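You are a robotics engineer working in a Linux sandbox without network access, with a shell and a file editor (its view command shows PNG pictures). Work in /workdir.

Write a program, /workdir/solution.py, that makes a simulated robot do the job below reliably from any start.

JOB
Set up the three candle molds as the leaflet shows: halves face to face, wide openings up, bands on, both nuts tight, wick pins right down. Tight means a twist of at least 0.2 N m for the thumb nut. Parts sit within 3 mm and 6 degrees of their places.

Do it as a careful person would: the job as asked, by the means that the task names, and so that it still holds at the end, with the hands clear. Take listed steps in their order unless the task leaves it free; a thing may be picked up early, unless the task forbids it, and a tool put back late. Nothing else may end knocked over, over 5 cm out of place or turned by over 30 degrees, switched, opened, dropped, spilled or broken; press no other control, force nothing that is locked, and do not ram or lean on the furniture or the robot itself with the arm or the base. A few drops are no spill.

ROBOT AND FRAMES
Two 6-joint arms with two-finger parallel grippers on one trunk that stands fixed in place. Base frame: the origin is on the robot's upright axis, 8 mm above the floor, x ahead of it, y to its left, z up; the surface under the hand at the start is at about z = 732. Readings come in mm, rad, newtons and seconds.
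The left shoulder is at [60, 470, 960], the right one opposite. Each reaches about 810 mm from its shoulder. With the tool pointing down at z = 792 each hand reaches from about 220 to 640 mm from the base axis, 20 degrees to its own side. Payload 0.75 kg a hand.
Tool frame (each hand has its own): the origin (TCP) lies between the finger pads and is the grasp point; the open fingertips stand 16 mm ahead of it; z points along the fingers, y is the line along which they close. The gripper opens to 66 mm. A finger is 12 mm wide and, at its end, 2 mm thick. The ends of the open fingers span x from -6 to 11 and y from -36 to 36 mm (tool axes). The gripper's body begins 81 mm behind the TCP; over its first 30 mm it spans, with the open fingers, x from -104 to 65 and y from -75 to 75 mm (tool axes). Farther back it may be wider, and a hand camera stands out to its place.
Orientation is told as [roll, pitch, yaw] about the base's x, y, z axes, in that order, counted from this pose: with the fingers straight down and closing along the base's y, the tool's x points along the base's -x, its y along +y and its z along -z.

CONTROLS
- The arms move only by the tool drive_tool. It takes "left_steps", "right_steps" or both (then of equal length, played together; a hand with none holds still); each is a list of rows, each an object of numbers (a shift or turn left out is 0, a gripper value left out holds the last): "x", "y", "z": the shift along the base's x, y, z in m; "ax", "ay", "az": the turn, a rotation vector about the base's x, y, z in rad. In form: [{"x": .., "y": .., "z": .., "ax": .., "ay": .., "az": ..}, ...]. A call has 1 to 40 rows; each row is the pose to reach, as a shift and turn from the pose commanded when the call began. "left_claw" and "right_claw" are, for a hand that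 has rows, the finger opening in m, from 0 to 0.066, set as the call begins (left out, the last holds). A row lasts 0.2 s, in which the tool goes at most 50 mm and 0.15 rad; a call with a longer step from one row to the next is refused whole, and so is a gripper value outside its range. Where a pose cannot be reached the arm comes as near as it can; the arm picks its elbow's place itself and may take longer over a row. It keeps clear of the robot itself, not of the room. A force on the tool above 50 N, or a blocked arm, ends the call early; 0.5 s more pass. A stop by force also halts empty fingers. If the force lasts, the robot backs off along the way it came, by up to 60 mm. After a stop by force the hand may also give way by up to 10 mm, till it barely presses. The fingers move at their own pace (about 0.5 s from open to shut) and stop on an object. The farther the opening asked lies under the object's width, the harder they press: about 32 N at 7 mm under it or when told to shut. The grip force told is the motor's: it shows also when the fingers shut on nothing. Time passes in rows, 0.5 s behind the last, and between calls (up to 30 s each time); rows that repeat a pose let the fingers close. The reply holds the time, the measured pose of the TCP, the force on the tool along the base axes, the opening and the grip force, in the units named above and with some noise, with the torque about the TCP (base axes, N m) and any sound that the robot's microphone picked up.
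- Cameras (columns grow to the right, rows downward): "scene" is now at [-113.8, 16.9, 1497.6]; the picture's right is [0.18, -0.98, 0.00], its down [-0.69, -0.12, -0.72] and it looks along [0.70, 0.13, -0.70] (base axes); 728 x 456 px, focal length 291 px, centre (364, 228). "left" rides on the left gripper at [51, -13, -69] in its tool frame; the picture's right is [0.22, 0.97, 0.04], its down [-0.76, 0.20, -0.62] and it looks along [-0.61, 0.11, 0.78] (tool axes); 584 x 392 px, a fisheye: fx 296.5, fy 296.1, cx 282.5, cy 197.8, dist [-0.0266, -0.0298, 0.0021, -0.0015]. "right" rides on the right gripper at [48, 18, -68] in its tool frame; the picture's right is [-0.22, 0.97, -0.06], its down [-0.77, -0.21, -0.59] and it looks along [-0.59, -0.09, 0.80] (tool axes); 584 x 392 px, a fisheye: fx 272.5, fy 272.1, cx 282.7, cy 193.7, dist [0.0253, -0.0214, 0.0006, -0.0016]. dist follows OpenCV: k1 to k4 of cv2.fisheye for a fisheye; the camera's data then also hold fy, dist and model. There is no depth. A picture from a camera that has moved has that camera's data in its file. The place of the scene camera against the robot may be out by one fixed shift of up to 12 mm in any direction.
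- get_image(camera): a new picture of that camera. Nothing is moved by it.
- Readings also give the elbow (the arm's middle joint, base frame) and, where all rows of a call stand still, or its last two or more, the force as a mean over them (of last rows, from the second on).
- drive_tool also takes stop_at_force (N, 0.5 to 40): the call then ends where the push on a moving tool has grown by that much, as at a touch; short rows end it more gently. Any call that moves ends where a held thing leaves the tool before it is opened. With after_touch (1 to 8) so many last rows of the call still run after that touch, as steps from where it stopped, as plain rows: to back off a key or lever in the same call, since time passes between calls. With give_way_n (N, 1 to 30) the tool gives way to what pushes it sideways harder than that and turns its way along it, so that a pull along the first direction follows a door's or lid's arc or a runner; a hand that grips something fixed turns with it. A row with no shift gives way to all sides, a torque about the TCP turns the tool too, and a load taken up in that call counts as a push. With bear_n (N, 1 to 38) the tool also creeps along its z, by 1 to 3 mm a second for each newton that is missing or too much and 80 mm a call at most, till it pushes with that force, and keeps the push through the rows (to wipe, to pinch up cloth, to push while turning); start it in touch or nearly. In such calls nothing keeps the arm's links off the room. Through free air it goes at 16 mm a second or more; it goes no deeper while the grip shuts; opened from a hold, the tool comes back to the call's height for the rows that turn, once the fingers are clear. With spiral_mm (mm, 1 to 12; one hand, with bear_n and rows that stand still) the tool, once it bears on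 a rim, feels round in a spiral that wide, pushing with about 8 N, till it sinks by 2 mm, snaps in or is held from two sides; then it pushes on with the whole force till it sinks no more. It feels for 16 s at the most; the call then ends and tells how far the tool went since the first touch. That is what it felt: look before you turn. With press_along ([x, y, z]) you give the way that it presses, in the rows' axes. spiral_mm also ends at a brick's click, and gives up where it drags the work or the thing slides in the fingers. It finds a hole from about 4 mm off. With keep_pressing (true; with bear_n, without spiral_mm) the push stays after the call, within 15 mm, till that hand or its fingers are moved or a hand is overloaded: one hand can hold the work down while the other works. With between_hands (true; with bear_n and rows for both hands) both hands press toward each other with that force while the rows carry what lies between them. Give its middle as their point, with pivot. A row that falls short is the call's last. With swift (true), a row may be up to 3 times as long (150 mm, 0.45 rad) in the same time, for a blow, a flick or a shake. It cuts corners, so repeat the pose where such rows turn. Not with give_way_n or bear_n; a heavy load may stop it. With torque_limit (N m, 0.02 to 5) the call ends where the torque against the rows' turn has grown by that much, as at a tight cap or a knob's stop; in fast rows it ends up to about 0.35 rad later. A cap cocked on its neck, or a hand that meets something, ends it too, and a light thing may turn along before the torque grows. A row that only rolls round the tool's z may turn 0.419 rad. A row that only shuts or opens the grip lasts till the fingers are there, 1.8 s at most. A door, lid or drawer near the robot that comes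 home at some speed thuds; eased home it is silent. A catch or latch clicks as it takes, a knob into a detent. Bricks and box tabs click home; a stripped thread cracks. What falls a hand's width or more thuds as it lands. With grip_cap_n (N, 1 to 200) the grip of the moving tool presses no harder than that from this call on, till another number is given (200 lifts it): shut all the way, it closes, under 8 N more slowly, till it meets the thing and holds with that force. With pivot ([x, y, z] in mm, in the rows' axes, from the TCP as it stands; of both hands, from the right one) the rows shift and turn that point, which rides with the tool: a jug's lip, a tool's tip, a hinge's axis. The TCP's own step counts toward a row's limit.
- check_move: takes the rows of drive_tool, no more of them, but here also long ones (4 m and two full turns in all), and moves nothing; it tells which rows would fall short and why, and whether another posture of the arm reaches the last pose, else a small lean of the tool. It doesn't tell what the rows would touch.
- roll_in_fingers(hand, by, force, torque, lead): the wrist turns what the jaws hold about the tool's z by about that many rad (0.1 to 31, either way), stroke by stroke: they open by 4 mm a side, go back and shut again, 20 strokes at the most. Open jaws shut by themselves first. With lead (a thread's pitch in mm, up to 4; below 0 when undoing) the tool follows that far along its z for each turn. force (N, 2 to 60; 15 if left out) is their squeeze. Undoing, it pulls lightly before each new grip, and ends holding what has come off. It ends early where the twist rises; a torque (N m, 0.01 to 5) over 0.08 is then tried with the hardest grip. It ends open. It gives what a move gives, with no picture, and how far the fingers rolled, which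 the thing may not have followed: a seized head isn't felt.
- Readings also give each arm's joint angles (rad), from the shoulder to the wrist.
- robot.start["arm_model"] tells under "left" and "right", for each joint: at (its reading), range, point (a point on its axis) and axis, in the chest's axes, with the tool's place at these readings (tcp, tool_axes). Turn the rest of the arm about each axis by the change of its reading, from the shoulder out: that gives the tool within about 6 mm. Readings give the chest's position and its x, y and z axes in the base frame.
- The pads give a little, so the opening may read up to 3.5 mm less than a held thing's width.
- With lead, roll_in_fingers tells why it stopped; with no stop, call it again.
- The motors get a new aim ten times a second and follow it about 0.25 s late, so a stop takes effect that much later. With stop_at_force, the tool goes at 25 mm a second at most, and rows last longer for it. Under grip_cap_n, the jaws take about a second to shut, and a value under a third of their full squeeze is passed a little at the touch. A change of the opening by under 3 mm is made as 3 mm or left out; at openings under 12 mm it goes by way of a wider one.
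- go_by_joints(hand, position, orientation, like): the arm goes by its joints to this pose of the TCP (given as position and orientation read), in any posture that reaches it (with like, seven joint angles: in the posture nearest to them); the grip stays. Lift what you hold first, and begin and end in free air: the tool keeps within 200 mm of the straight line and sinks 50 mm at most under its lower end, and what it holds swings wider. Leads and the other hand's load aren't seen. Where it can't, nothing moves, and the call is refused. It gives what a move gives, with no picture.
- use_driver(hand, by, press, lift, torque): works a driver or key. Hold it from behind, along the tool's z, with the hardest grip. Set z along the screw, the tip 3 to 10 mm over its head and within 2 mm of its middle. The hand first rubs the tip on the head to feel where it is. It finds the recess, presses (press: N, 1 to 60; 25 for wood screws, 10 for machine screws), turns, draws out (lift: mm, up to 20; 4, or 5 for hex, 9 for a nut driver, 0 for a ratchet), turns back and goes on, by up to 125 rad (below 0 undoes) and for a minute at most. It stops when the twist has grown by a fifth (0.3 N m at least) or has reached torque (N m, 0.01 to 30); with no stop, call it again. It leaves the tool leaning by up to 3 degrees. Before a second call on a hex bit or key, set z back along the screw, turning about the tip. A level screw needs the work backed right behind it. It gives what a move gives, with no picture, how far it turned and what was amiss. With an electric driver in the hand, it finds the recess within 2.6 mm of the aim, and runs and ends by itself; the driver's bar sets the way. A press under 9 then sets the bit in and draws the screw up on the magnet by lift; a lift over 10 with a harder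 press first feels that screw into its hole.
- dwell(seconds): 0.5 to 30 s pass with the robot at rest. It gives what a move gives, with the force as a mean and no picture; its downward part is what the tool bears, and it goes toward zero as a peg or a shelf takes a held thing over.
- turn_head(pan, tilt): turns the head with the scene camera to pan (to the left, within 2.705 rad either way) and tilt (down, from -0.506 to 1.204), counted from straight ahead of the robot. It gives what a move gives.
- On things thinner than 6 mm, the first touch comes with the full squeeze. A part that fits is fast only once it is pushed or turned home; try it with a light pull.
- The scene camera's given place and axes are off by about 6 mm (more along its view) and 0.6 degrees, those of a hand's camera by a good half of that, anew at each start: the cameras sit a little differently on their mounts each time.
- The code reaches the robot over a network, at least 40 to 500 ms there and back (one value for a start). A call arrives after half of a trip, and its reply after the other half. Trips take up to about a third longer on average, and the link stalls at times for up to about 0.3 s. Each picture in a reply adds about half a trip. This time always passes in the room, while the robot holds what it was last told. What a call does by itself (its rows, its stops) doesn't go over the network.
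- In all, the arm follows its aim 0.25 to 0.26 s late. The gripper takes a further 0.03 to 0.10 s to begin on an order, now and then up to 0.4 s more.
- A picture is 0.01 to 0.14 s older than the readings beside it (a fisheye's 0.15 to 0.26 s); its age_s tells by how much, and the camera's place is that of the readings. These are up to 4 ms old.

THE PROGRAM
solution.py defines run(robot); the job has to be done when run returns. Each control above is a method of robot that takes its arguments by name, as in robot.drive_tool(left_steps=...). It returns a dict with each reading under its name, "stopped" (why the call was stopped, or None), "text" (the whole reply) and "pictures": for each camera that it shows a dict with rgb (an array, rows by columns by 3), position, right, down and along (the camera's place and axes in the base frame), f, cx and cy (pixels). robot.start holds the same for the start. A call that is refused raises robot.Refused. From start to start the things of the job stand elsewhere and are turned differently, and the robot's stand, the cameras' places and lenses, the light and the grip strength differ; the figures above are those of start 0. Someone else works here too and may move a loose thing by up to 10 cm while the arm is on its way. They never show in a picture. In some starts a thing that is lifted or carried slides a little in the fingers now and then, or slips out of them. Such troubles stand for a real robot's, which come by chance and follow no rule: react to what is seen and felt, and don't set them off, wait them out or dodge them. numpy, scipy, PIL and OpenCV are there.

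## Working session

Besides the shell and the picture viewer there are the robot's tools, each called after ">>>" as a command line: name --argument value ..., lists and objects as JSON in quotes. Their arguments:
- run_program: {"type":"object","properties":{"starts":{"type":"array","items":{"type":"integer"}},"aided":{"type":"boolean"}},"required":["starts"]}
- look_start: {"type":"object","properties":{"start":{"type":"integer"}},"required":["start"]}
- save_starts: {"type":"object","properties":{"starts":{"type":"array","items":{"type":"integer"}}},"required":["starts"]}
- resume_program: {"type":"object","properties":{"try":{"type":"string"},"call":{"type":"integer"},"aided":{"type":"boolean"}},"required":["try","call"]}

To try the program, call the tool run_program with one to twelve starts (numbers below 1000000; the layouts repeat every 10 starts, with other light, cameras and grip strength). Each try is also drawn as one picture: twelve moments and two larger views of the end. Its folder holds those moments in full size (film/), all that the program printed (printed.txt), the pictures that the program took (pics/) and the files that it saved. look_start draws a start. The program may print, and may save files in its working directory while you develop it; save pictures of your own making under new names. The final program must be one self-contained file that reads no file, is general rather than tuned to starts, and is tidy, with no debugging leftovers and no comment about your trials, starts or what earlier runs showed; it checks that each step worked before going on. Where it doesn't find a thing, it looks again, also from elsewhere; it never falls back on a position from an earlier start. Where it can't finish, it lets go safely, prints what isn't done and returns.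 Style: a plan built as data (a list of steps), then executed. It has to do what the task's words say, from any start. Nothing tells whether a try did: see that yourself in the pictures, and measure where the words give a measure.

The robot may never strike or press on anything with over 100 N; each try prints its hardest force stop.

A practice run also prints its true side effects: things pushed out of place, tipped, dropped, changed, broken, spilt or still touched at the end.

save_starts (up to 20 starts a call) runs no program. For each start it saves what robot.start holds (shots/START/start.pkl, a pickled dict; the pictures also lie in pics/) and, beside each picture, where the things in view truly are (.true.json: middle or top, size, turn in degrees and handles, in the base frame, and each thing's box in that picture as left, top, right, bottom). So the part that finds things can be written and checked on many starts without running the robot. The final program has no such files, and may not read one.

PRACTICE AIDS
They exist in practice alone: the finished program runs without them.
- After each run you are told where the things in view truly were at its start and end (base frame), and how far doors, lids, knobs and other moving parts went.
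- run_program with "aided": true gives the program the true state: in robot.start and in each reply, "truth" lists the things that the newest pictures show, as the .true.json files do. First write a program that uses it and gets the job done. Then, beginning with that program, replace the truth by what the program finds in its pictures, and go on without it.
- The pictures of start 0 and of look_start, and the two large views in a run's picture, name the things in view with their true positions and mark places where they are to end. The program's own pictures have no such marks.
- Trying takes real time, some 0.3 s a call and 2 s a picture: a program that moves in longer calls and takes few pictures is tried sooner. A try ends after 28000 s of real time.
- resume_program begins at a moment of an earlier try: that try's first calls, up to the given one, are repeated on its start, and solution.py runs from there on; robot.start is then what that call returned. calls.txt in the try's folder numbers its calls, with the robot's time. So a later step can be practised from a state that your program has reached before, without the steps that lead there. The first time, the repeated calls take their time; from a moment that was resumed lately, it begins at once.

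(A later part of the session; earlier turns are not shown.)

```bash
cd /workdir && cat src/g_room.py src/e_arms.py; sed -n 975,1025p runs/034_start66/trace.txt | cut -c1-220
```

```text
# --------------------------------------------------------------------------
# Grips, clearances, routes and viewpoints
# --------------------------------------------------------------------------

BACK_OFF, SPARE_OPENING = 45, 10


class Body:
    """Solids that move with the tool."""

    def __init__(self, solids):
        self.planes = np.vstack([solid.planes for solid in solids])
        self.starts = np.cumsum([0] + [len(solid.planes) for solid in solids[:-1]])
        self.corners = np.vstack([solid.corners for solid in solids])
        self.low, self.high = self.corners.min(0), self.corners.max(0)

    def gap(self, T, cloud):
        points, reach = apply(inverse(T), cloud[:, :3]), cloud[:, 3:] + 40
        near = ((points > self.low - reach) & (points < self.high + reach)).all(1)
        distances = np.maximum.reduceat(self.planes[:, :3] @ points[near].T + self.planes[:, 3:], self.starts)
        return (distances - cloud[near, 3]).min(initial=40)

    def lowest(self, T):
        return (self.corners @ T[2, :3]).min() + T[2, 3]


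PALM = Body(HAND_BODY)


class Grip:
    """A way to hold a part: the tool is turned by R in the part's frame, with its point tip at the part's point."""

    def __init__(self, point, R, tip, width, merit):
        self.point, self.R, self.reach, self.width, self.merit = np.array(point, float), R, R @ tip, width, merit

    def tool(self, T, scale, nearly=4 * DEG):
        """The tool's pose for a part at T; a part that seems nearly level is taken as level."""
        up = T[:3, :3] @ np.round(T[2, :3])
        R = (rot(np.cross(up, Z)) if angle(up, Z) < nearly else np.eye(3)) @ T[:3, :3]
        return pose(apply(T, scale * self.point) - R @ self.reach, R @ self.R)


def grips(points, headings, width, leans, merit=1.0, depth=0, camera_above=1.0, ways=(1, -1), tip=TIP, sides=AS_IS):
    """Grips in which the fingers close along a heading and their tips pass a point by some depth.

    They lean either way, with the camera on either side, and count less the farther they are from the first lean.
    """
    both_ways = sorted({way * lean for lean in leans for way in ways})
    return [Grip(point, side @ rot((across - 90) * DEG * Z) @ rot(lean * DEG * Y) @ TOOL_DOWN @ rot(roll * DEG * Z),
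                 tip - depth * Z, width,
                 merit * (1 - abs(abs(lean) - leans[0]) / 200) * (camera_above if lean * (roll - 90) < 0 else 1))
            for side, point, across, lean, roll in itertools.product(sides, points, headings, both_ways, (0, 180))]


# fitting: grips in which a part can be put in its place; others: grips that only do for moving it;
# alike: turns that leave it the same; lift: how far it is first raised; keys: the points that have to line up;
# play: how far (mm, degrees) it may lie from the middle of its seat.
Handling = namedtuple("Handling", "fitting others alike lift keys play")
HANDLING = {
    "half": Handling(
        grips([(0, 0, 70)], [0], 42, (25, 32, 15, 40, 0), camera_above=0.8, ways=[-1])
        + grips([(-16, 0, 70), (16, 0, 70)], [90], 19, (0, 15, 30), 0.6),
        grips([(0, 0, 70)], [0], 42, (25, 32, 15, 40), camera_above=0.8, ways=[1])
        + grips([(0, 0, 72)], [0], 42, (55, 68, 80), 0.9, depth=5)
        + grips([(0, 0, 72)], [-24, 24], 46, (55, 68, 80), 0.6, depth=12)
        + grips([(0, 0, 72)], [-45, 45], 43, (68, 55, 80), 0.4, depth=18)
        + grips([(-16, 0, 72), (16, 0, 72)], [90], 19, (45, 55, 68, 80), 0.7)
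        + grips([(-16, 0, 76), (16, 0, 76)], [78, 102], 20, (35, 50), 0.5)
        + grips([(0, 0, 45), (0, 0, 15)], [0], 42, (90, 65, 120, 150), 0.4, depth=5)
        + grips([(-16, 0, 15), (16, 0, 15)], [90], 19, (90, 65, 120, 150), 0.3),
        AS_IS, 40, [(-21, 0, 0), (21, 0, 0)], ((0.5, 0.4, 0.3), (0.5, 0.4, 0.7))),
    "band": Handling(
        grips([(0, 0, 4)], [90], 45.8, (0, 12, 24, 33)) + grips([(0, 0, 4)], [0], 49.6, (0, 12, 24, 33)),
        grips([(0, -21.4, 4), (0, 21.4, 4)], [90], 3, (0, 20, 35), 0.5)
        + grips([(-23.3, 0, 4), (23.3, 0, 4)], [0], 3, (0, 20, 35), 0.5)
        + grips([(0, 0, 7)], [90], 45.8, (40, 46), 0.4) + grips([(0, 0, 7)], [0], 49.6, (40, 46), 0.4),
        turns(Z, 0, 180), 30, [(-21, 0, 0), (21, 0, 0)], ((0.9, 0.8, 0.4), 1)),
    "plate": Handling(
        grips([(0, 0, -4)], [90], 52, (0, 10, 20, 28, 35)) + grips([(0, 0, 1.5)], [90], 52, (0, 10, 20, 28, 35), 0.7),
        grips([(-45, 0, 1.5), (45, 0, 1.5)], [90], 52, (0, 20, 35), 0.2),
        turns(Z, 0, 180), 30, [(x, 0, 0) for x in STUDS], (0.4, (0.4, 0.1, 0.15))),
    "bridge": Handling(
        grips([(0, 0, 10)], [90], 16, (0, 10, 20, 28, 35)),
        grips([(-45, 0, 10), (45, 0, 10)], [90], 16, (0, 20, 35), 0.2)
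        + grips([(-95, 0, 8), (95, 0, 8)], [90], 16, (0, 20, 35), 0.06)
        + grips([(-60, 0, 20), (60, 0, 20)], [90], 14, (20, 0, 35), 0.3, depth=4, sides=turns(X, 90, -90, 180)),
        turns(Z, 0, 180), 30, [(x, 0, 0) for x in STUDS], (0.4, (0.4, 0.1, 0.15))),
    "nut": Handling(
        grips([(0, 0, 4.5)], [90], 28, [0], tip=TIP * Z)[:1],
        grips([(0, 0, 6)], [90], 28, (15, 28, 36), 0.9, ways=[1])
        + grips([(0, 0, 8.5)], [90], 28, (45, 50, 135, 130, 180), 0.5, ways=[1]),
        turns(Z, *range(0, 360, 30)), 30, [(0, 0, 0)], (0.3, 1)),
    "pin": Handling(
        grips([(0, 0, 129)], [90], 15, (15, 30, 45, 60, 75), depth=4, ways=[1]),
        grips([(0, 0, 130)], [90], 15, (90, 115), 0.4, depth=4, ways=[1])
        + grips([(0, 0, 100), (0, 0, 65)], [90], 3, (90, 65, 115), 0.1, depth=4, ways=[1])
        + grips([(0, 0, 30)], [90], 3, (90, 65, 115), 0.05, depth=3, ways=[1]),
        turns(Z, *range(0, 360, 15)), 45, [(0, 0, 0)], (0.5, 0.4)),
}


@lru_cache(None)
def odd_grips(name):
    """Makeshift grips for a part that lies badly: the usual ones, swung, askew and shifted at random."""
    handling, shape, found = HANDLING[name], KINDS[name].shape.scaled(), []
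    cloud = balls(shape.points, np.abs(shape.radius))
    for usual in chance.choice(handling.fitting + handling.others, 6000 // len(handling.alike)):
        askew, shift = chance.normal(0, (8 * DEG, 0, 5 * DEG)), chance.uniform(-3, 3, 3) * (1, 0, 1)
        R = usual.R @ rot(chance.normal(0, 25 * DEG) * Y) @ rot(askew)
        grip = Grip(usual.point, R, usual.reach @ usual.R + shift * min(1, usual.width / 20), usual.width,
                    min(usual.merit, 0.2) / (1 + 5 * norm(askew)))
        if open_hand(round(min(grip.width + SPARE_OPENING, WIDE_OPEN))).gap(grip.tool(np.eye(4), 1), cloud) > 1.5:
            found.append(grip)
    return found


def arm_gap(arm, q, body, cloud):
    """How near the hand, its load or the forearm come to the balls of a cloud."""
    T, places, _ = arm.chain(q)
    along = unit(places[3] - places[2])
    beside = cloud[:, :3] - places[2]
    beside -= np.outer(np.clip(beside @ along, 0, arm.fore), along)
    return min(body.gap(T, cloud), (norm(beside, axis=1) - cloud[:, 3]).min() - 45)


class Room:
    """What stands in a hand's way just now."""

    def __init__(self, scene, without=(), arm=None):
        self.table = scene.kit.table
        self.walls, self.snags = [TRUNK, SLAB] + scene.walls, scene.snags
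        parts = [part for part in scene.parts if part not in without and part.trust > 0]
        self.cloud = np.vstack([SLAB_EDGE, scene.pin_block] + [part.cloud() for part in parts]
                               + ([] if arm is None else [arm.cloud()]))

    def gap(self, arm, q, body):
        T = arm.forward(q)
        return min(arm_gap(arm, q, body, self.cloud), arm.own_gap(q, body), PALM.lowest(T) - self.table - 3,
                   *(wall.distance(apply(T, body.corners)).min() for wall in self.walls))

    def rate(self, arm, T, width, lift):
        """From 0 to 1: how well the hand can take or leave a part at this tool pose."""
        body = open_hand(round(min(width + SPARE_OPENING, WIDE_OPEN)))
        if body.lowest(T) < self.table - 3 or arm.slack(arm.joints(T)) < 0:
            return 0
        poses = [backed(T, BACK_OFF), backed(T, BACK_OFF / 2), T] + [shifted(T, h * lift * Z) for h in (0.3, 0.6, 1)]
        path = [arm.joints(P) for P in poses]
        slack = arm.path_slack(path)
        if slack < 0:
            return 0
        gap = min(self.gap(arm, q, body) for q in path)
        snags = sum(norm(log(inverse(snag) @ T) / np.repeat((20, 0.5), 3)) < 1 for snag in self.snags)
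        return (ramp(gap, 0, 8) * (0.1 + 0.9 * ramp(slack, 0, 0.25)) * 0.3 ** snags
                * (0.3 + 0.7 * ramp(PALM.lowest(T) - self.table, 12, 25)))

    def way_up(self, arm, T, body, back, level):
        """The postures from a tool pose, first back along the fingers and then up to a level over the table."""
        P = backed(T, back)
        return ([arm.joints(T)] + arm.line(T, P) * (back > 0)
                + arm.line(P, arm.raised(P, self.table + level - body.lowest(P))))

    def route(self, arm, T, body):
        """A path to a tool pose, by way of the lowest level that is clear, and how well it keeps its distance."""
        start, best = arm.pose(), (-np.inf, None)
        near = max(norm(apply(start, body.corners) - apply(T, body.corners), axis=1)) < 70
        for out, back, level in itertools.product((0, 110), (0, 110), (0, 125, 180, 230)[not near:]):
            up, down = self.way_up(arm, start, body, back, level), self.way_up(arm, T, body, out, level)[::-1]
            across = arm.swing(up[-1], down[0])
            path = [arm.angles()] + up[1:] + across + down[1:]
            gaps = np.array([self.gap(arm, q, body) for q in path])
            gone = np.clip(np.arange(len(path)) + 1 - len(up), 0, len(across))
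            to_go = len(across) - gone
            needs = np.minimum(min(gaps[0], 10) + 6 * gone, gaps[-1].clip(1, 10) + 6 * to_go).clip(max=25)
            merit = 1 + min(0, ((gaps - needs) / needs.clip(5)).min()) + 4 * min(0, arm.path_slack(path) + 0.05)
            if merit > best[0]:
                best = merit, path[1:]
                self.why = out, back, level, gaps.min(), gaps.argmin(), arm.path_slack(path), len(up), len(across), len(down)  # DEV
            if merit > 0.7:
                break
        return best

    def vantage(self, arm, points, solids, distance, slope, blind=0 * X):
        """A tool pose from which the camera sees the points, best from that far and steep, not along blind."""
        target, now, options = points.mean(0), arm.angles(), []
        gaze = rot(np.cross(unit(TIP + 18 * X - arm.camera.value[:3, 3]), Z))
        for yaw, down, spin in itertools.product(range(0, 360, 20), range(15, 90, 15), range(0, 360, 60)):
            look = rot(yaw * DEG * Z) @ rot((90 + down) * DEG * Y)
            R = look @ rot(spin * DEG * Z) @ gaze
            for farther in (1, 1.3, 1.7, 2.2):
                T = pose(target - farther * distance * look[:, 2] - R @ arm.camera.value[:3, 3], R)
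                q = arm.joints(T)
                if arm.slack(q) > 0.1:
                    options.append((1.5 * farther + abs(down - slope) / 30 + 0.12 * norm(q - now)
                                    + norm(backed(T, arm.hand)[:3, 3] - arm.shoulder) / 300
                                    + 3 * (unit(look[:2, 2]) @ blind[:2]) ** 2, T, q))
        body, best, blocked = open_hand(WIDE_OPEN), (np.inf, None), 0
        for cost, T, q in sorted(options, key=lambda option: option[0]):
            if cost > best[0] or blocked > 20:
                break
            if body.lowest(T) > self.table + 60 and self.gap(arm, q, body) > 25:
                to_camera = inverse(T @ arm.camera.value)
                seen = apply(to_camera, points)
                cost += 5 * hidden(seen, in_the_way([s.placed(to_camera) for s in solids], seen), 1, 6).mean()
                if cost < best[0] and self.route(arm, T, body)[0] > 0.4:
                    best = cost, T
                blocked += cost < best[0]
        return best[1]


@lru_cache(None)
def open_hand(opening):
    return Body(hand_solids(opening))
# --------------------------------------------------------------------------
# The arms
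# --------------------------------------------------------------------------

JOINT_OFFSET = np.array([0.02, 0.01, 0.012, 0.05, 0.05, 0.05])
JOINT_DRIFT = np.array([0.7, 0.8, 0.8, 1.5, 1.5, 3.0]) / 1000
JOINT_FRICTION = np.array([1.8, 10.5, 6.5, 3.0, 3.8, 3.0]) / 1000
JOINT_GIVE = np.array([0, 7.7, 6.8, 0, 0, 0]) / 1e6
HAND_WEIGHT, WIDE_OPEN = 4.7, 66


class Arm(Linkage):
    """One arm. Its true joint angles are the read ones plus a fixed offset and a drift that changes as it moves.

    The joints are soft: each comes to rest behind its command by its sag and its friction.
    trim is what has been found of that lag beyond the usual; load (N) is the weight that the hand bears.
    """

    def __init__(self, belief, start, side):
        super().__init__(start, side)
        self.side = side
        self.offset = Unknown(belief, np.zeros(6), np.diag(JOINT_OFFSET ** 2))
        self.drift = Unknown(belief, np.zeros(6), np.diag(JOINT_DRIFT ** 2))
        self.reading = self.joints(read_pose(start, side))
        self.signs = np.sign((np.delete(start["arm_model"][side]["axis"], 2, 0) * self.chain(self.reading)[2]).sum(1))
        self.trim, self.way, self.friction, self.load = np.zeros(6), np.zeros(6), JOINT_FRICTION, 0
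        self.command = self.reading + 0.7 * self.sag(self.reading)
        self.opening, self.twist = start[side + "_gripper_width"], 0.0
        self.camera = Frame(belief, self, inverse(read_pose(start, side)) @ View(start["pictures"][side]).given,
                            np.zeros((6, 6)))

    def read(self, reply):
        """Merge the read tool pose and the read joint angles."""
        q = self.joints(read_pose(reply, self.side))
        J = self.motion(q) / np.array([0.1] * 3 + [0.0009] * 3)[:, None]
        apart = wrap(self.signs * np.delete(reply[self.side + "_joint angles"], 2) - q)
        if np.abs(apart).max() < 0.02:
            q = q + np.linalg.solve(J.T @ J * 0.0006 ** 2 + np.eye(6), apart)
        kept = np.exp(-norm(q - self.reading) / 0.8 - min(0.02, 10 * norm(q - self.reading)))
        self.drift.value = kept * self.drift.value
        self.drift.renew(kept * self.drift.own(), np.diag((1 - kept ** 2) * JOINT_DRIFT ** 2))
        self.reading, self.opening = q, reply[self.side + "_gripper_width"]
        self.twist = reply[self.side + "_ft_torque"][2]

    def calibrated(self):
        return self.offset.belief.cov.diagonal()[self.offset.span()].sum() < 0.9 * JOINT_OFFSET @ JOINT_OFFSET

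    def angles(self):
        return self.reading + self.offset.value + self.drift.value

    def pose(self):
        return self.forward(self.angles())

    def jacobian(self):
        return self.motion(self.angles()) @ (self.offset.own() + self.drift.own())

    def solids(self, q=None):
        T = self.pose() if q is None else self.forward(q)
        return [solid.placed(T) for solid in hand_solids(self.opening)]

    def sag(self, q):
        T, places, _ = self.chain(q)
        moments = HAND_WEIGHT * (apply(T, -110 * Z) - places) + self.load * (T[:3, 3] - places)
        return -JOINT_GIVE * (moments @ rot(q[0] * Z)[:, 0])

    def commands(self, path):
        """The commands that take the arm through these true joint angles."""
        last, commands = self.angles(), []
        for q in path:
            moving = np.abs(q - last) > 0.0006
            self.way = np.where(moving, np.sign(q - last), self.way)
            last = np.where(moving, q, last)
            commands.append(q - self.offset.value - self.drift.value
                            + self.sag(q) + self.friction * self.way + self.trim)
        return list(np.clip(commands, self.limits[:, 0] + 0.03, self.limits[:, 1] - 0.03))

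    def strain(self):
        """How much farther than usual the joints are behind their command."""
        return self.command - self.reading - self.sag(self.angles()) - self.trim

    def note_lag(self, gain):
        """Learn from where the arm came to rest in free air. A trim that lasts is an error in the command's record."""
        lag = self.strain() - self.friction * self.way
        self.trim = self.trim + gain * lag.clip(-0.02, 0.02)
        if gain and not self.load:
            lasting = self.trim - (1 - gain / 5) * self.trim.clip(-0.008, 0.008)
            self.trim, self.command = self.trim - lasting, self.command - lasting
            self.friction = np.clip(self.friction + 0.1 * gain * lag * self.way * (np.abs(lag).max() < 0.012),
                                    0.4 * JOINT_FRICTION, 2 * JOINT_FRICTION)

    def rows(self, commands):
        """The commands as rows of drive_tool."""
        origin, rows = self.forward(self.command), []
        for T in map(self.forward, commands):
            step = np.r_[(T[:3, 3] - origin[:3, 3]) / 1000, rotvec(T[:3, :3] @ origin[:3, :3].T)]
            rows.append(dict(zip(("x", "y", "z", "ax", "ay", "az"), step.tolist())))
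        self.command = commands[-1]
        return rows

    def stride(self, q0, q1, mm, rad):
        """How many rows of at most that length lie between two postures."""
        steps = np.array([self.motion(q) @ (q1 - q0) for q in np.linspace(q0, q1, 3)])
        return int(max(norm(steps[:, :3], axis=1).max() / mm, norm(steps[:, 3:], axis=1).max() / rad,
                       np.abs(q1 - q0).max() / (1.6 * rad))) + 1

    def swing(self, q0, q1):
        """A path that is straight in the joints."""
        return list(np.linspace(q0, q1, self.stride(q0, q1, 42, 0.13) + 1)[1:])

    def line(self, T0, T1, mm=20):
        """A path that is straight in the room."""
        step = log(inverse(T0) @ T1)
        count = int(max(norm(step[:3]) / mm, norm(step[3:]) / 0.1)) + 1
        return [self.joints(T) for T in between(T0, T1, count + 1)[1:]]

    def raised(self, T, mm):
        """A pose that much higher, drawn in toward the shoulder where it would be out of reach."""
        T = shifted(T, max(mm, 0) * Z)
        wrist = backed(T, self.hand)[:3, 3] - self.shoulder
        reach = np.sqrt(max((0.985 * (self.upper + self.fore)) ** 2 - wrist[2] ** 2, 0))
        return shifted(T, unit(wrist * (1, 1, 0)) * min(0, reach - norm(wrist[:2])) * (mm > 0))

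    def path_slack(self, path):
        """The least slack along a path; below zero also where a joint would have to jump."""
        return min(min(map(self.slack, path)), 0.9 - np.abs(np.diff(path, axis=0)).max(initial=0))

    def own_gap(self, q, body):
        """How near the hand comes to the robot itself, as the robot reckons it."""
        T, places, _ = self.chain(q - self.offset.value)
        limbs = np.vstack([np.linspace(places[1] - 120 * Z, places[1], 4), np.linspace(places[1], places[2], 8)])
        return body.gap(T, np.vstack([SLAB_EDGE, balls(limbs, 62)]))

    def cloud(self, q=None):
        """Balls (x, y, z, radius) that cover the arm, as it stands or in another posture."""
        _, places, _ = self.chain(self.angles() if q is None else q)
        limbs = np.vstack([np.linspace(places[1], places[2], 6), np.linspace(places[2], places[3], 8)])
        hand = np.vstack([np.linspace(solid.centre, solid.corners, 3).reshape(-1, 3) for solid in self.solids(q)])
        return np.vstack([balls(limbs, 70), balls(hand, 20)])
```

```bash
cd /workdir && sed -n 975,1012p runs/034_start66/trace.txt | cut -c1-240; echo ......; sed -n 700,830p runs/034_start69/trace.txt | grep -v " turned \| look " | cut -c1-200; grep -n "SLAB\|TRUNK" src/a_geometry.py src/b_shapes.py src/d_belief.py
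```

```text
......
993 2436s   nut -0.04 base [262.1 12.1] -90.39
994 2438s ===== 18 tighten the left nut cpu 328
997 2447s   nut 1.61 base [261.9 12.6] -90.56
1026 2484s   nut 1.19 base [262.8 12.2] -90.81
1057 2525s   nut -0.05 base [262.8 12.3] -90.77
1058 2528s ===== 19 tighten the right nut cpu 329
1061 2539s   nut -0.05 base [262.7 12.1] -90.74
1072 2552s   nut -0.04 base [263.0 12.2] -90.67
1073 2555s ===== 20 check that the left nut is still tight cpu 330
1076 2565s   nut 0.07 base [262.9 12.3] -90.73
1085 2577s   nut -0.03 base [262.7 12.7] -90.61
1086 2579s ===== 21 push the left wick pin right down cpu 331
1088 2590s   turns pin 0.89 by 0 lead 1.00 up 1.00
1088 2590s pick pin [608.2 -346.6 814.8] right rating 0.45 lean 30.00 width 14.85 camera below
1090 2603s SETBACK the pin isn't where it was
1097 2619s ===== 21 push the left wick pin right down cpu 339
1099 2630s   turns pin 0.89 by 0 lead 1.04 up 1.00
1099 2630s pick pin [610.5 -346.3 814.4] right rating 0.46 lean 30.00 width 14.85 camera above
1106 2645s   reach miss [-2.5 0.2 4.7] attempt 1 [-0.3 1.0 2.5 -4.5 -0.5 -0.0]
1107 2646s   reach miss [-1.7 1.3 3.5] attempt 2 [-0.4 -2.6 2.2 -3.6 0.7 -0.7]
1108 2648s   width 13.00 of 14.85
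1109 2650s ===== holding cpu 347
1113 2660s   doubt 13.80 [-0.1 1.0] at [-5.7 1.2 135.3]
1116 2673s   doubt 3.98 [-1.0 0.0] at [1.1 1.8 134.6]
1120 2690s   doubt 0.58 [-0.7 0.7] at [1.2 5.0 134.6]
1123 2697s   settled [-0.1 0.7 125.4] attempt 1
1124 2699s   sink [0.5 0.2 115.4]
1125 2700s   sink [1.2 0.1 104.3]
1126 2702s   sink [1.3 0.4 93.4]
1127 2704s   sink [1.0 0.9 83.2]
1128 2705s   sink [0.5 0.6 72.6]
1129 2707s   sink [1.8 0.2 61.2]
1130 2709s   sink [1.3 0.5 50.8]
1131 2710s   sink [1.7 0.8 40.5]
1132 2712s   sink [1.8 0.9 30.3]
1133 2714s   sink [0.3 -0.8 20.2]
1134 2715s   sink [0.8 -0.8 8.9]
1135 2717s   sink [-0.3 -0.3 3.7]
1136 2718s   sink [-0.1 -0.6 3.8]
1137 2719s   home [-0.6 -0.4 3.7]
1140 2722s   sits pin [1.4 0.9 3.3] [-1.0 1.4 0.2]
1143 2733s   sits pin [-0.6 -0.1 0.9] [-1.6 -0.2 0.1]
1143 2733s ===== 22 push the middle wick pin right down cpu 351
1145 2744s   turns pin 0.83 by 0 lead 0.94 up 1.00
src/b_shapes.py:194:TRUNK = block((-400, -150, 600), (-150, 150, 1600))
src/b_shapes.py:195:SLAB = block((-300, -650, 600), (186, 650, 833))
src/b_shapes.py:196:SLAB_EDGE = balls(np.linspace((186, -650, 833), (186, 650, 833), 130), 0)
```

```bash
cd /workdir && awk '$1>=975 && $1<=1012' runs/034_start66/trace.txt | cut -c1-260; echo ......; awk '$1>=705 && $1<=830' runs/034_start69/trace.txt | grep -v " turned \| look " | cut -c1-200
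```

```text
977 2070s   look left *pin:0.93/4
977 2070s   sits pin [0.5 -0.8 -0.2] [2.5 0.1 1.9]
977 2070s ===== 23 push the right wick pin right down cpu 198
979 2080s   look left *pin:0.86/2
979 2080s   turns pin 0.89 by 0 lead 0.99 up 1.00
979 2080s pick pin [636.4 479.5 821.8] left rating 0.51 lean 45.00 width 15.08 camera below
981 2091s   look left base:0.77/1 half:0.30/0 half:0.40/1 nut:0.54/0 band:0.52/1 *pin:0.83/4 nut:0.47/0
983 2092s   look left base:0.74/1 half:0.30/1 half:0.36/1 *pin:0.84/1
987 2098s   reach miss [4.1 -0.8 3.5] attempt 2 [-2.3 -7.4 7.4 -2.1 -5.6 5.2]
988 2100s   width 13.30 of 15.08
989 2102s ===== holding cpu 204
990 2102s   look left base:0.78/1 half:0.29/0 half:0.32/0 *pin:0.84/4 nut:0.55/1
990 2102s SETBACK the pin can't be put there as it is held
991 2102s   look left base:0.76/1 half:0.28/0 half:0.32/0 nut:0.50/1 *pin:0.83/1
994 2112s   look right *base:0.95/1
994 2112s ===== 23 push the right wick pin right down cpu 205
994 2112s ===== holding cpu 205
995 2112s   look left base:0.83/1 half:0.30/0 half:0.33/0 nut:0.55/1 *pin:0.84/2
997 2119s   look left *pin:0.77/4
998 2119s   look left *pin:0.80/1
998 2119s   doubt 16.65 [0.4 0.9] at [11.4 -5.0 135.8]
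998 2119s   route merit -0.97 right [135.4 -9.7 927.3] [290.0 -500.0 1040.0] [264.4 -74.8 1028.4] 0 0 230 -24.35 12 0.69 6 33 2
999 2124s TEXT stopped in row 17 (right hand): the arm was blocked (hand on the other arm); the commanded pose is now the measured one
999 2124s SETBACK a move ended early: stopped in row 17 (right hand): the arm was blocked (hand on the other arm); the commanded pose is now the measured one
1000 2124s   look left *pin:0.75/4
1001 2124s   look left *pin:0.77/0
1002 2126s   route merit -1.73 right [260.3 -118.8 1014.2] [290.0 -500.0 1040.0] [272.9 -80.7 1041.5] 0 110 125 -18.00 0 0.54 8 26 2
1006 2145s   look right *base:0.96/1
1006 2145s ===== 23 push the right wick pin right down cpu 208
1006 2145s ===== holding cpu 208
1007 2145s   look left *pin:0.72/2
1008 2145s   look left *pin:0.75/0
1010 2148s   look left *pin:0.82/11
1010 2148s   doubt 14.89 [0.3 1.0] at [45.9 8.5 142.6]
......
705 1761s   turns nut 0.89 by 0 lead 0.05 up -1.00
707 1766s   turns nut 0.80 by 0 lead 0.03 up -0.97
709 1773s   direct 0 stopover 0.00 take 0.28
709 1773s pick nut [345.5 79.9 747.8] left rating 0.13 lean 36.65 width 27.71 camera above
715 1789s   reach miss [4.6 -5.2 -4.6] attempt 0 [-0.4 0.8 -0.8 -4.1 2.1 -1.1]
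716 1790s   reach miss [4.2 -5.0 -4.4] attempt 1 [-1.1 5.9 1.7 2.3 2.1 -4.2]
717 1792s SETBACK something is in the fingers' way
724 1816s ===== 15 set the right nut on its stud cpu 231
728 1833s   turns nut 0.94 by 0 lead 0.08 up -1.00
730 1838s   turns nut 0.91 by 0 lead 0.09 up -1.00
732 1843s   direct 0 stopover 0.00 take 0.12
732 1843s pick nut [344.5 75.2 747.0] left rating 0.02 lean 50.00 width 27.72 camera below
740 1866s   width 25.00 of 27.72
743 1868s put down nut [421.7 -65.5 752.8]
749 1884s   rests at -0.99 up 0.00
754 1899s   turns nut 0.68 by 0 lead 0.07 up 0.02
756 1904s   turns nut 0.90 by 0 lead 0.14 up 0.00
758 1910s   direct 0 stopover 0.03 take 0.47
758 1910s pick nut [425.6 -71.6 752.2] right rating 0.03 lean 41.36 width 27.72 camera above
765 1952s   width 24.80 of 27.72
768 1954s SETBACK the nut can't be put there as it is held
773 1956s put down nut [337.7 -213.1 753.3]
779 1969s   rests at -4.26 up 0.00
787 2003s ===== 15 set the right nut on its stud cpu 284
790 2018s   turns nut 0.67 by 0 lead 0.07 up -0.02
792 2026s   turns nut 0.97 by 0 lead 0.24 up -0.01
794 2033s   direct 0 stopover 0.03 take 0.46
794 2033s pick nut [353.1 -206.2 753.0] right rating 0.03 lean 42.93 width 27.72 camera above
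799 2072s   width 26.20 of 27.72
802 2074s SETBACK the nut can't be put there as it is held
807 2085s ===== 15 set the right nut on its stud cpu 320
807 2085s ===== holding cpu 320
812 2094s   doubt 2.28 [0.0 1.0] at [-1.0 -0.2 20.2]
815 2111s   doubt 0.56 [-0.8 0.6] at [8.3 0.9 20.9]
818 2123s   settled [0.2 -0.1 11.7] attempt 1
819 2125s   sink [-3.2 0.5 6.4]
824 2130s   settled [-0.0 0.0 12.8] attempt 2
825 2132s   sink [0.9 0.9 0.7]
826 2134s   home [0.8 1.2 -2.2]
```

```bash
cd /workdir && grep -H "route merit" runs/03[1-4]_*/trace.txt | cut -c1-220; grep -H "TEXT" runs/03[1-4]_*/trace.txt | cut -d: -f1,2- | cut -c1-200 | head -40
```

```text
runs/033_start50/trace.txt:473 1230s   route merit 0.69 right [182.3 -134.7 942.2] [290.0 -500.0 1040.0] [258.4 8.0 910.8] 0 0 180 14.82 3 0.34 3 31 2
runs/033_start50/trace.txt:1048 2404s   route merit 0.66 left [290.0 502.0 1037.7] [146.6 74.4 922.2] [259.3 14.6 1009.4] 110 0 180 16.47 26 0.70 2 35 9
runs/033_start50/trace.txt:1051 2415s   route merit 0.59 left [143.9 71.8 920.5] [290.0 500.0 1040.0] [259.2 14.6 1009.4] 0 110 180 14.87 18 0.69 9 35 2
runs/033_start51/trace.txt:867 1920s   route merit 0.69 left [194.2 127.3 918.2] [290.0 500.0 1040.0] [259.0 97.3 1014.9] 0 110 230 17.30 24 0.13 9 42 2
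runs/033_start51/trace.txt:908 2016s   route merit 0.64 left [291.7 500.5 1041.2] [140.0 77.9 924.4] [254.5 14.2 1013.8] 110 0 180 15.88 20 0.69 2 35 9
runs/033_start51/trace.txt:911 2027s   route merit 0.65 left [140.1 78.1 922.8] [290.0 500.0 1040.0] [254.4 14.3 1013.7] 0 110 180 16.23 24 0.69 9 35 2
runs/033_start52/trace.txt:189 487s   route merit -19.78 left [322.2 456.2 873.2] [354.0 468.2 869.5] [288.6 -500.8 1042.1] 0 0 180 24.53 18 -5.25 5 10 5
runs/033_start52/trace.txt:195 515s   route merit -19.79 left [322.3 455.4 870.3] [354.1 468.6 869.5] [138.5 -4.6 906.9] 0 0 230 24.52 23 -5.25 8 10 7
runs/033_start52/trace.txt:202 551s   route merit -19.78 left [322.5 455.0 869.9] [354.1 468.5 869.5] [137.7 -5.6 908.3] 0 0 230 24.54 23 -5.24 8 10 7
runs/033_start52/trace.txt:209 587s   route merit 0.32 left [323.4 454.8 872.6] [354.0 468.6 869.6] [141.6 -7.5 908.7] 0 0 125 8.67 4 -0.07 3 42 2
runs/033_start52/trace.txt:472 1218s   route merit 0.49 left [288.9 499.4 1045.4] [152.0 113.4 1029.6] [264.3 13.9 928.4] 110 110 125 9.09 52 0.29 8 42 8
runs/033_start52/trace.txt:475 1233s   route merit 0.41 left [154.0 113.6 1025.8] [290.0 500.0 1040.0] [264.1 13.4 927.5] 110 110 125 10.13 10 0.28 8 42 8
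runs/033_start52/trace.txt:928 2083s   route merit 0.42 left [289.4 501.5 1040.4] [191.9 123.8 931.5] [260.2 100.3 1028.7] 110 0 230 10.60 25 0.14 2 41 9
runs/033_start52/trace.txt:931 2096s   route merit 0.41 left [192.6 124.0 931.5] [290.0 500.0 1040.0] [259.8 100.4 1028.8] 0 110 230 10.26 25 0.14 9 41 2
runs/033_start53/trace.txt:1183 2401s   route merit 0.69 left [291.4 496.8 1040.0] [148.5 82.3 933.6] [258.5 22.9 1028.4] 110 0 230 15.47 34 0.65 2 35 11
runs/033_start53/trace.txt:1186 2413s   route merit 0.70 left [148.5 84.3 931.6] [290.0 500.0 1040.0] [258.4 23.1 1028.3] 0 110 230 15.29 12 0.65 11 35 2
runs/033_start54/trace.txt:503 1300s   route merit 0.65 left [291.2 497.9 1043.7] [143.4 39.3 926.8] [263.5 12.4 915.9] 110 0 180 16.36 20 0.69 2 28 9
runs/033_start54/trace.txt:505 1312s   route merit 0.66 left [142.0 40.5 924.1] [290.0 500.0 1040.0] [263.5 12.5 915.9] 0 110 180 16.61 19 0.69 9 28 2
runs/033_start54/trace.txt:550 1414s   route merit 0.56 left [288.8 501.8 1043.0] [154.6 112.8 1017.5] [266.2 10.4 916.2] 0 0 230 13.90 37 0.14 2 40 2
runs/033_start54/trace.txt:553 1426s   route merit 0.54 left [151.8 110.4 1015.6] [290.0 500.0 1040.0] [266.2 10.4 916.5] 0 0 230 13.41 5 0.13 2 40 2
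runs/033_start54/trace.txt:640 1654s   route merit 0.41 right [290.3 -499.9 1042.7] [110.2 87.3 1014.9] [267.7 149.7 913.7] 110 0 125 4.10 26 0.69 2 25 8
runs/033_start54/trace.txt:1220 2739s   route merit 0.55 left [287.0 500.0 1039.5] [151.8 85.0 931.9] [262.0 25.1 1019.5] 110 0 230 13.75 26 0.69 2 36 11
runs/033_start54/trace.txt:1223 2751s   route merit 0.56 left [151.1 87.5 926.8] [290.0 500.0 1040.0] [262.0 24.9 1019.4] 0 110 230 13.88 21 0.69 11 36 2
runs/033_start55/trace.txt:989 2307s   route merit 0.52 left [289.3 502.8 1039.1] [190.1 35.9 919.4] [259.2 13.2 1005.6] 110 0 125 12.90 27 0.16 2 41 8
runs/033_start55/trace.txt:992 2320s   route merit 0.53 left [189.8 36.6 919.6] [290.0 500.0 1040.0] [258.9 13.2 1005.6] 0 110 125 13.27 19 0.16 8 41 2
runs/033_start56/trace.txt:380 977s   route merit 0.42 right [289.1 -499.1 1042.3] [141.2 -18.4 948.9] [262.9 11.6 920.6] 110 0 230 10.62 20 0.69 2 28 11
runs/033_start56/trace.txt:382 987s   route merit 0.32 right [139.7 -18.5 945.1] [290.0 -500.0 1040.0] [262.6 11.5 920.4] 0 110 180 8.12 16 0.69 8 28 2
runs/033_start56/trace.txt:409 1045s   route merit 0.48 right [290.5 -499.4 1042.1] [140.0 -19.8 947.1] [261.0 10.1 932.4] 110 0 230 11.88 18 0.69 2 27 11
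runs/033_start56/trace.txt:411 1055s   route merit 0.46 right [139.8 -20.9 945.4] [290.0 -500.0 1040.0] [260.9 10.2 932.4] 0 110 230 11.55 20 0.69 11 27 2
runs/033_start56/trace.txt:913 1971s   route merit 0.60 left [625.0 494.2 914.1] [128.1 35.6 929.8] [288.4 -499.1 1040.9] 0 0 230 15.64 0 -0.15 6 28 6
runs/033_start56/trace.txt:929 2032s   route merit 0.39 right [125.1 -5.3 931.7] [290.0 -500.0 1040.0] [255.2 98.6 1033.2] 0 0 125 9.85 8 0.69 2 33 2
runs/033_start57/trace.txt:506 1210s   route merit 0.59 right [289.4 -498.0 1043.7] [114.4 -52.6 1049.2] [262.7 14.1 927.3] 110 110 125 5.91 34 0.32 8 27 8
runs/033_start57/trace.txt:509 1221s   route merit 0.67 right [115.5 -53.4 1046.4] [290.0 -500.0 1040.0] [262.6 14.2 927.4] 110 110 125 6.65 7 0.33 8 27 8
runs/033_start57/trace.txt:538 1289s   route merit 0.43 right [287.8 -500.7 1044.0] [118.5 20.5 954.9] [262.3 19.3 947.5] 110 0 125 10.64 28 0.68 2 37 8
runs/033_start57/trace.txt:541 1304s   route merit 0.36 right [118.5 20.8 951.0] [290.0 -500.0 1040.0] [262.1 19.0 947.9] 0 110 125 8.98 16 0.69 8 38 2
runs/033_start57/trace.txt:595 1420s   route merit 0.62 right [291.3 -499.6 1044.9] [109.1 76.4 1034.1] [265.5 157.5 943.2] 110 0 125 6.17 26 0.27 2 25 8
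runs/033_start58/trace.txt:944 2508s   route merit 0.66 left [191.0 123.2 939.5] [290.0 500.0 1040.0] [266.3 99.2 1031.8] 0 110 125 16.57 20 0.04 8 41 2
runs/033_start58/trace.txt:982 2605s   route merit 0.49 left [288.5 499.1 1041.2] [181.0 51.2 922.0] [265.9 11.1 1031.5] 0 0 125 12.36 27 0.69 2 33 2
runs/033_start58/trace.txt:984 2615s   route merit 0.46 left [180.9 49.6 923.1] [290.0 500.0 1040.0] [265.5 11.0 1031.5] 0 0 125 11.62 6 0.69 2 33 2
runs/033_start59/trace.txt:449 1262s   route merit 0.44 right [290.6 -498.0 1041.2] [190.6 -122.9 961.3] [263.9 17.1 926.5] 0 110 180 9.67 38 0.33 8 33 2
runs/033_start59/trace.txt:452 1274s   route merit 0.40 right [191.1 -121.6 959.6] [290.0 -500.0 1040.0] [263.9 17.1 926.2] 110 0 180 8.35 2 0.33 2 33 8
runs/033_start59/trace.txt:930 2295s   route merit 0.69 left [200.7 146.1 932.2] [290.0 500.0 1040.0] [264.0 92.6 1019.1] 0 0 125 12.52 2 0.38 2 46 2
runs/033_start59/trace.txt:981 2435s   route merit 0.66 left [143.2 76.2 937.1] [290.0 500.0 1040.0] [259.8 12.6 1025.1] 0 110 180 14.60 9 0.69 8 35 2
runs/034_start60/trace.txt:166 541s   route merit 0.45 right [289.0 -499.4 1041.8] [134.3 -169.6 894.6] [263.0 -57.2 849.7] 110 110 230 11.29 24 0.32 8 25 9
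runs/034_start60/trace.txt:169 554s   route merit 0.50 right [131.9 -167.7 893.8] [290.0 -500.0 1040.0] [263.0 -57.1 849.7] 110 110 230 12.47 16 0.33 9 25 8
runs/034_start60/trace.txt:930 2387s   route merit 0.42 left [288.4 499.8 1041.3] [161.2 104.2 935.6] [261.5 83.4 1000.8] 110 0 230 10.60 30 0.15 2 42 8
runs/034_start60/trace.txt:933 2401s   route merit 0.39 left [161.4 104.4 935.2] [290.0 500.0 1040.0] [261.4 83.4 1000.9] 0 110 230 9.79 20 0.15 8 42 2
runs/034_start63/trace.txt:167 472s   route merit 0.58 right [291.5 -503.2 1040.7] [131.1 -177.2 912.3] [265.8 -57.3 859.6] 110 110 230 14.45 24 0.33 8 25 8
runs/034_start63/trace.txt:169 482s   route merit 0.67 right [130.7 -178.9 909.7] [290.0 -500.0 1040.0] [266.0 -57.3 859.1] 110 110 230 16.83 15 0.33 8 25 8
runs/034_start63/trace.txt:422 1058s   route merit 0.69 right [291.0 -500.1 1042.7] [171.1 -142.4 928.8] [259.8 12.6 924.4] 0 0 230 17.16 30 0.69 2 33 6
runs/034_start63/trace.txt:427 1084s   route merit 0.66 right [185.3 -129.8 959.1] [290.0 -500.0 1040.0] [259.8 12.2 924.3] 0 0 180 11.81 2 0.27 2 31 2
runs/034_start63/trace.txt:651 1538s   route merit 0.45 left [290.8 500.1 1041.6] [145.9 -75.2 950.7] [265.1 -120.0 914.2] 110 0 125 4.47 27 0.69 2 26 8
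runs/034_start63/trace.txt:653 1547s   route merit 0.60 left [146.1 -73.7 948.9] [290.0 500.0 1040.0] [265.0 -119.8 914.4] 0 110 125 6.03 7 0.69 8 25 2
runs/034_start65/trace.txt:157 436s   route merit 0.42 right [291.5 -500.6 1043.4] [133.3 -166.9 897.7] [264.4 -54.8 847.8] 110 0 230 10.43 13 0.68 2 23 9
runs/034_start65/trace.txt:159 445s   route merit 0.44 right [131.9 -168.0 896.5] [290.0 -500.0 1040.0] [264.2 -54.6 847.9] 0 110 230 10.98 19 0.68 9 23 2
runs/034_start66/trace.txt:396 997s   route merit 0.63 right [290.8 -502.2 1044.6] [175.5 -144.4 934.8] [258.3 10.7 933.8] 110 0 125 10.15 33 0.62 2 33 8
runs/034_start66/trace.txt:998 2119s   route merit -0.97 right [135.4 -9.7 927.3] [290.0 -500.0 1040.0] [264.4 -74.8 1028.4] 0 0 230 -24.35 12 0.69 6 33 2
runs/034_start66/trace.txt:1002 2126s   route merit -1.73 right [260.3 -118.8 1014.2] [290.0 -500.0 1040.0] [272.9 -80.7 1041.5] 0 110 125 -18.00 0 0.54 8 26 2
runs/034_start68/trace.txt:486 1231s   route merit 0.52 right [287.4 -501.1 1041.2] [193.7 -114.2 961.6] [265.6 15.3 915.1] 0 0 125 9.00 32 0.43 2 32 2
runs/034_start68/trace.txt:488 1239s   route merit 0.65 right [191.2 -114.0 957.0] [290.0 -500.0 1040.0] [265.4 15.2 915.2] 0 0 125 11.80 2 0.42 2 32 2
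runs/034_start68/trace.txt:518 1313s   route merit 0.69 left [226.6 391.4 980.8] [261.7 399.1 920.0] [140.8 -6.2 909.5] 0 0 230 17.37 6 0.48 3 22 5
runs/034_start68/trace.txt:723 1788s   route merit 0.64 left [288.4 501.5 1042.7] [156.2 -81.8 961.8] [264.4 -122.3 929.7] 110 0 125 15.24 26 0.69 2 25 8
runs/034_start68/trace.txt:725 1796s   route merit 0.62 left [156.6 -81.9 959.5] [290.0 500.0 1040.0] [264.2 -122.1 929.8] 0 110 125 15.51 10 0.69 8 25 2
runs/034_start69/trace.txt:496 1274s   route merit 0.52 right [289.5 -498.1 1042.3] [190.2 -126.8 964.6] [263.2 12.4 927.1] 0 0 180 9.24 31 0.39 2 31 2
runs/034_start69/trace.txt:498 1283s   route merit 0.52 right [189.7 -126.3 961.2] [290.0 -500.0 1040.0] [262.9 12.4 926.6] 0 0 180 8.34 2 0.40 2 30 2
runs/034_start69/trace.txt:590 1531s   route merit 0.50 right [289.6 -500.8 1041.4] [146.7 103.8 955.4] [266.1 150.1 919.1] 110 0 125 9.44 28 0.65 2 27 8
runs/034_start69/trace.txt:592 1540s   route merit 0.46 right [146.6 102.1 955.3] [290.0 -500.0 1040.0] [266.1 150.2 919.1] 0 110 125 10.17 6 0.65 8 26 2
runs/033_start50/trace.txt:391 1026s TEXT heard: thud
runs/033_start51/trace.txt:324 826s TEXT stopped in row 7 (right hand): the held thing left the tool; the commanded pose is now the measured one
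runs/033_start57/trace.txt:41 137s TEXT stopped in row 5 (left hand): the held thing left the tool; the commanded pose is now the measured one
runs/033_start57/trace.txt:153 459s TEXT stopped in row 7 (left hand): the held thing left the tool; the commanded pose is now the measured one
runs/034_start64/trace.txt:61 176s TEXT stopped in row 4 (left hand): the held thing left the tool; the commanded pose is now the measured one
runs/034_start64/trace.txt:350 928s TEXT stopped in row 5 (left hand): the held thing left the tool; the commanded pose is now the measured one
runs/034_start66/trace.txt:999 2124s TEXT stopped in row 17 (right hand): the arm was blocked (hand on the other arm); the commanded pose is now the measured one
runs/034_start68/trace.txt:269 740s TEXT stopped in row 6 (left hand): the held thing left the tool; the commanded pose is now the measured one
runs/034_start68/trace.txt:509 1287s TEXT stopped in row 5 (left hand): the held thing left the tool; the commanded pose is now the measured one
runs/034_start69/trace.txt:402 1034s TEXT stopped in row 5 (right hand): the held thing left the tool; the commanded pose is now the measured one
runs/034_start69/trace.txt:545 1396s TEXT stopped in row 5 (left hand): the held thing left the tool; the commanded pose is now the measured one
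```

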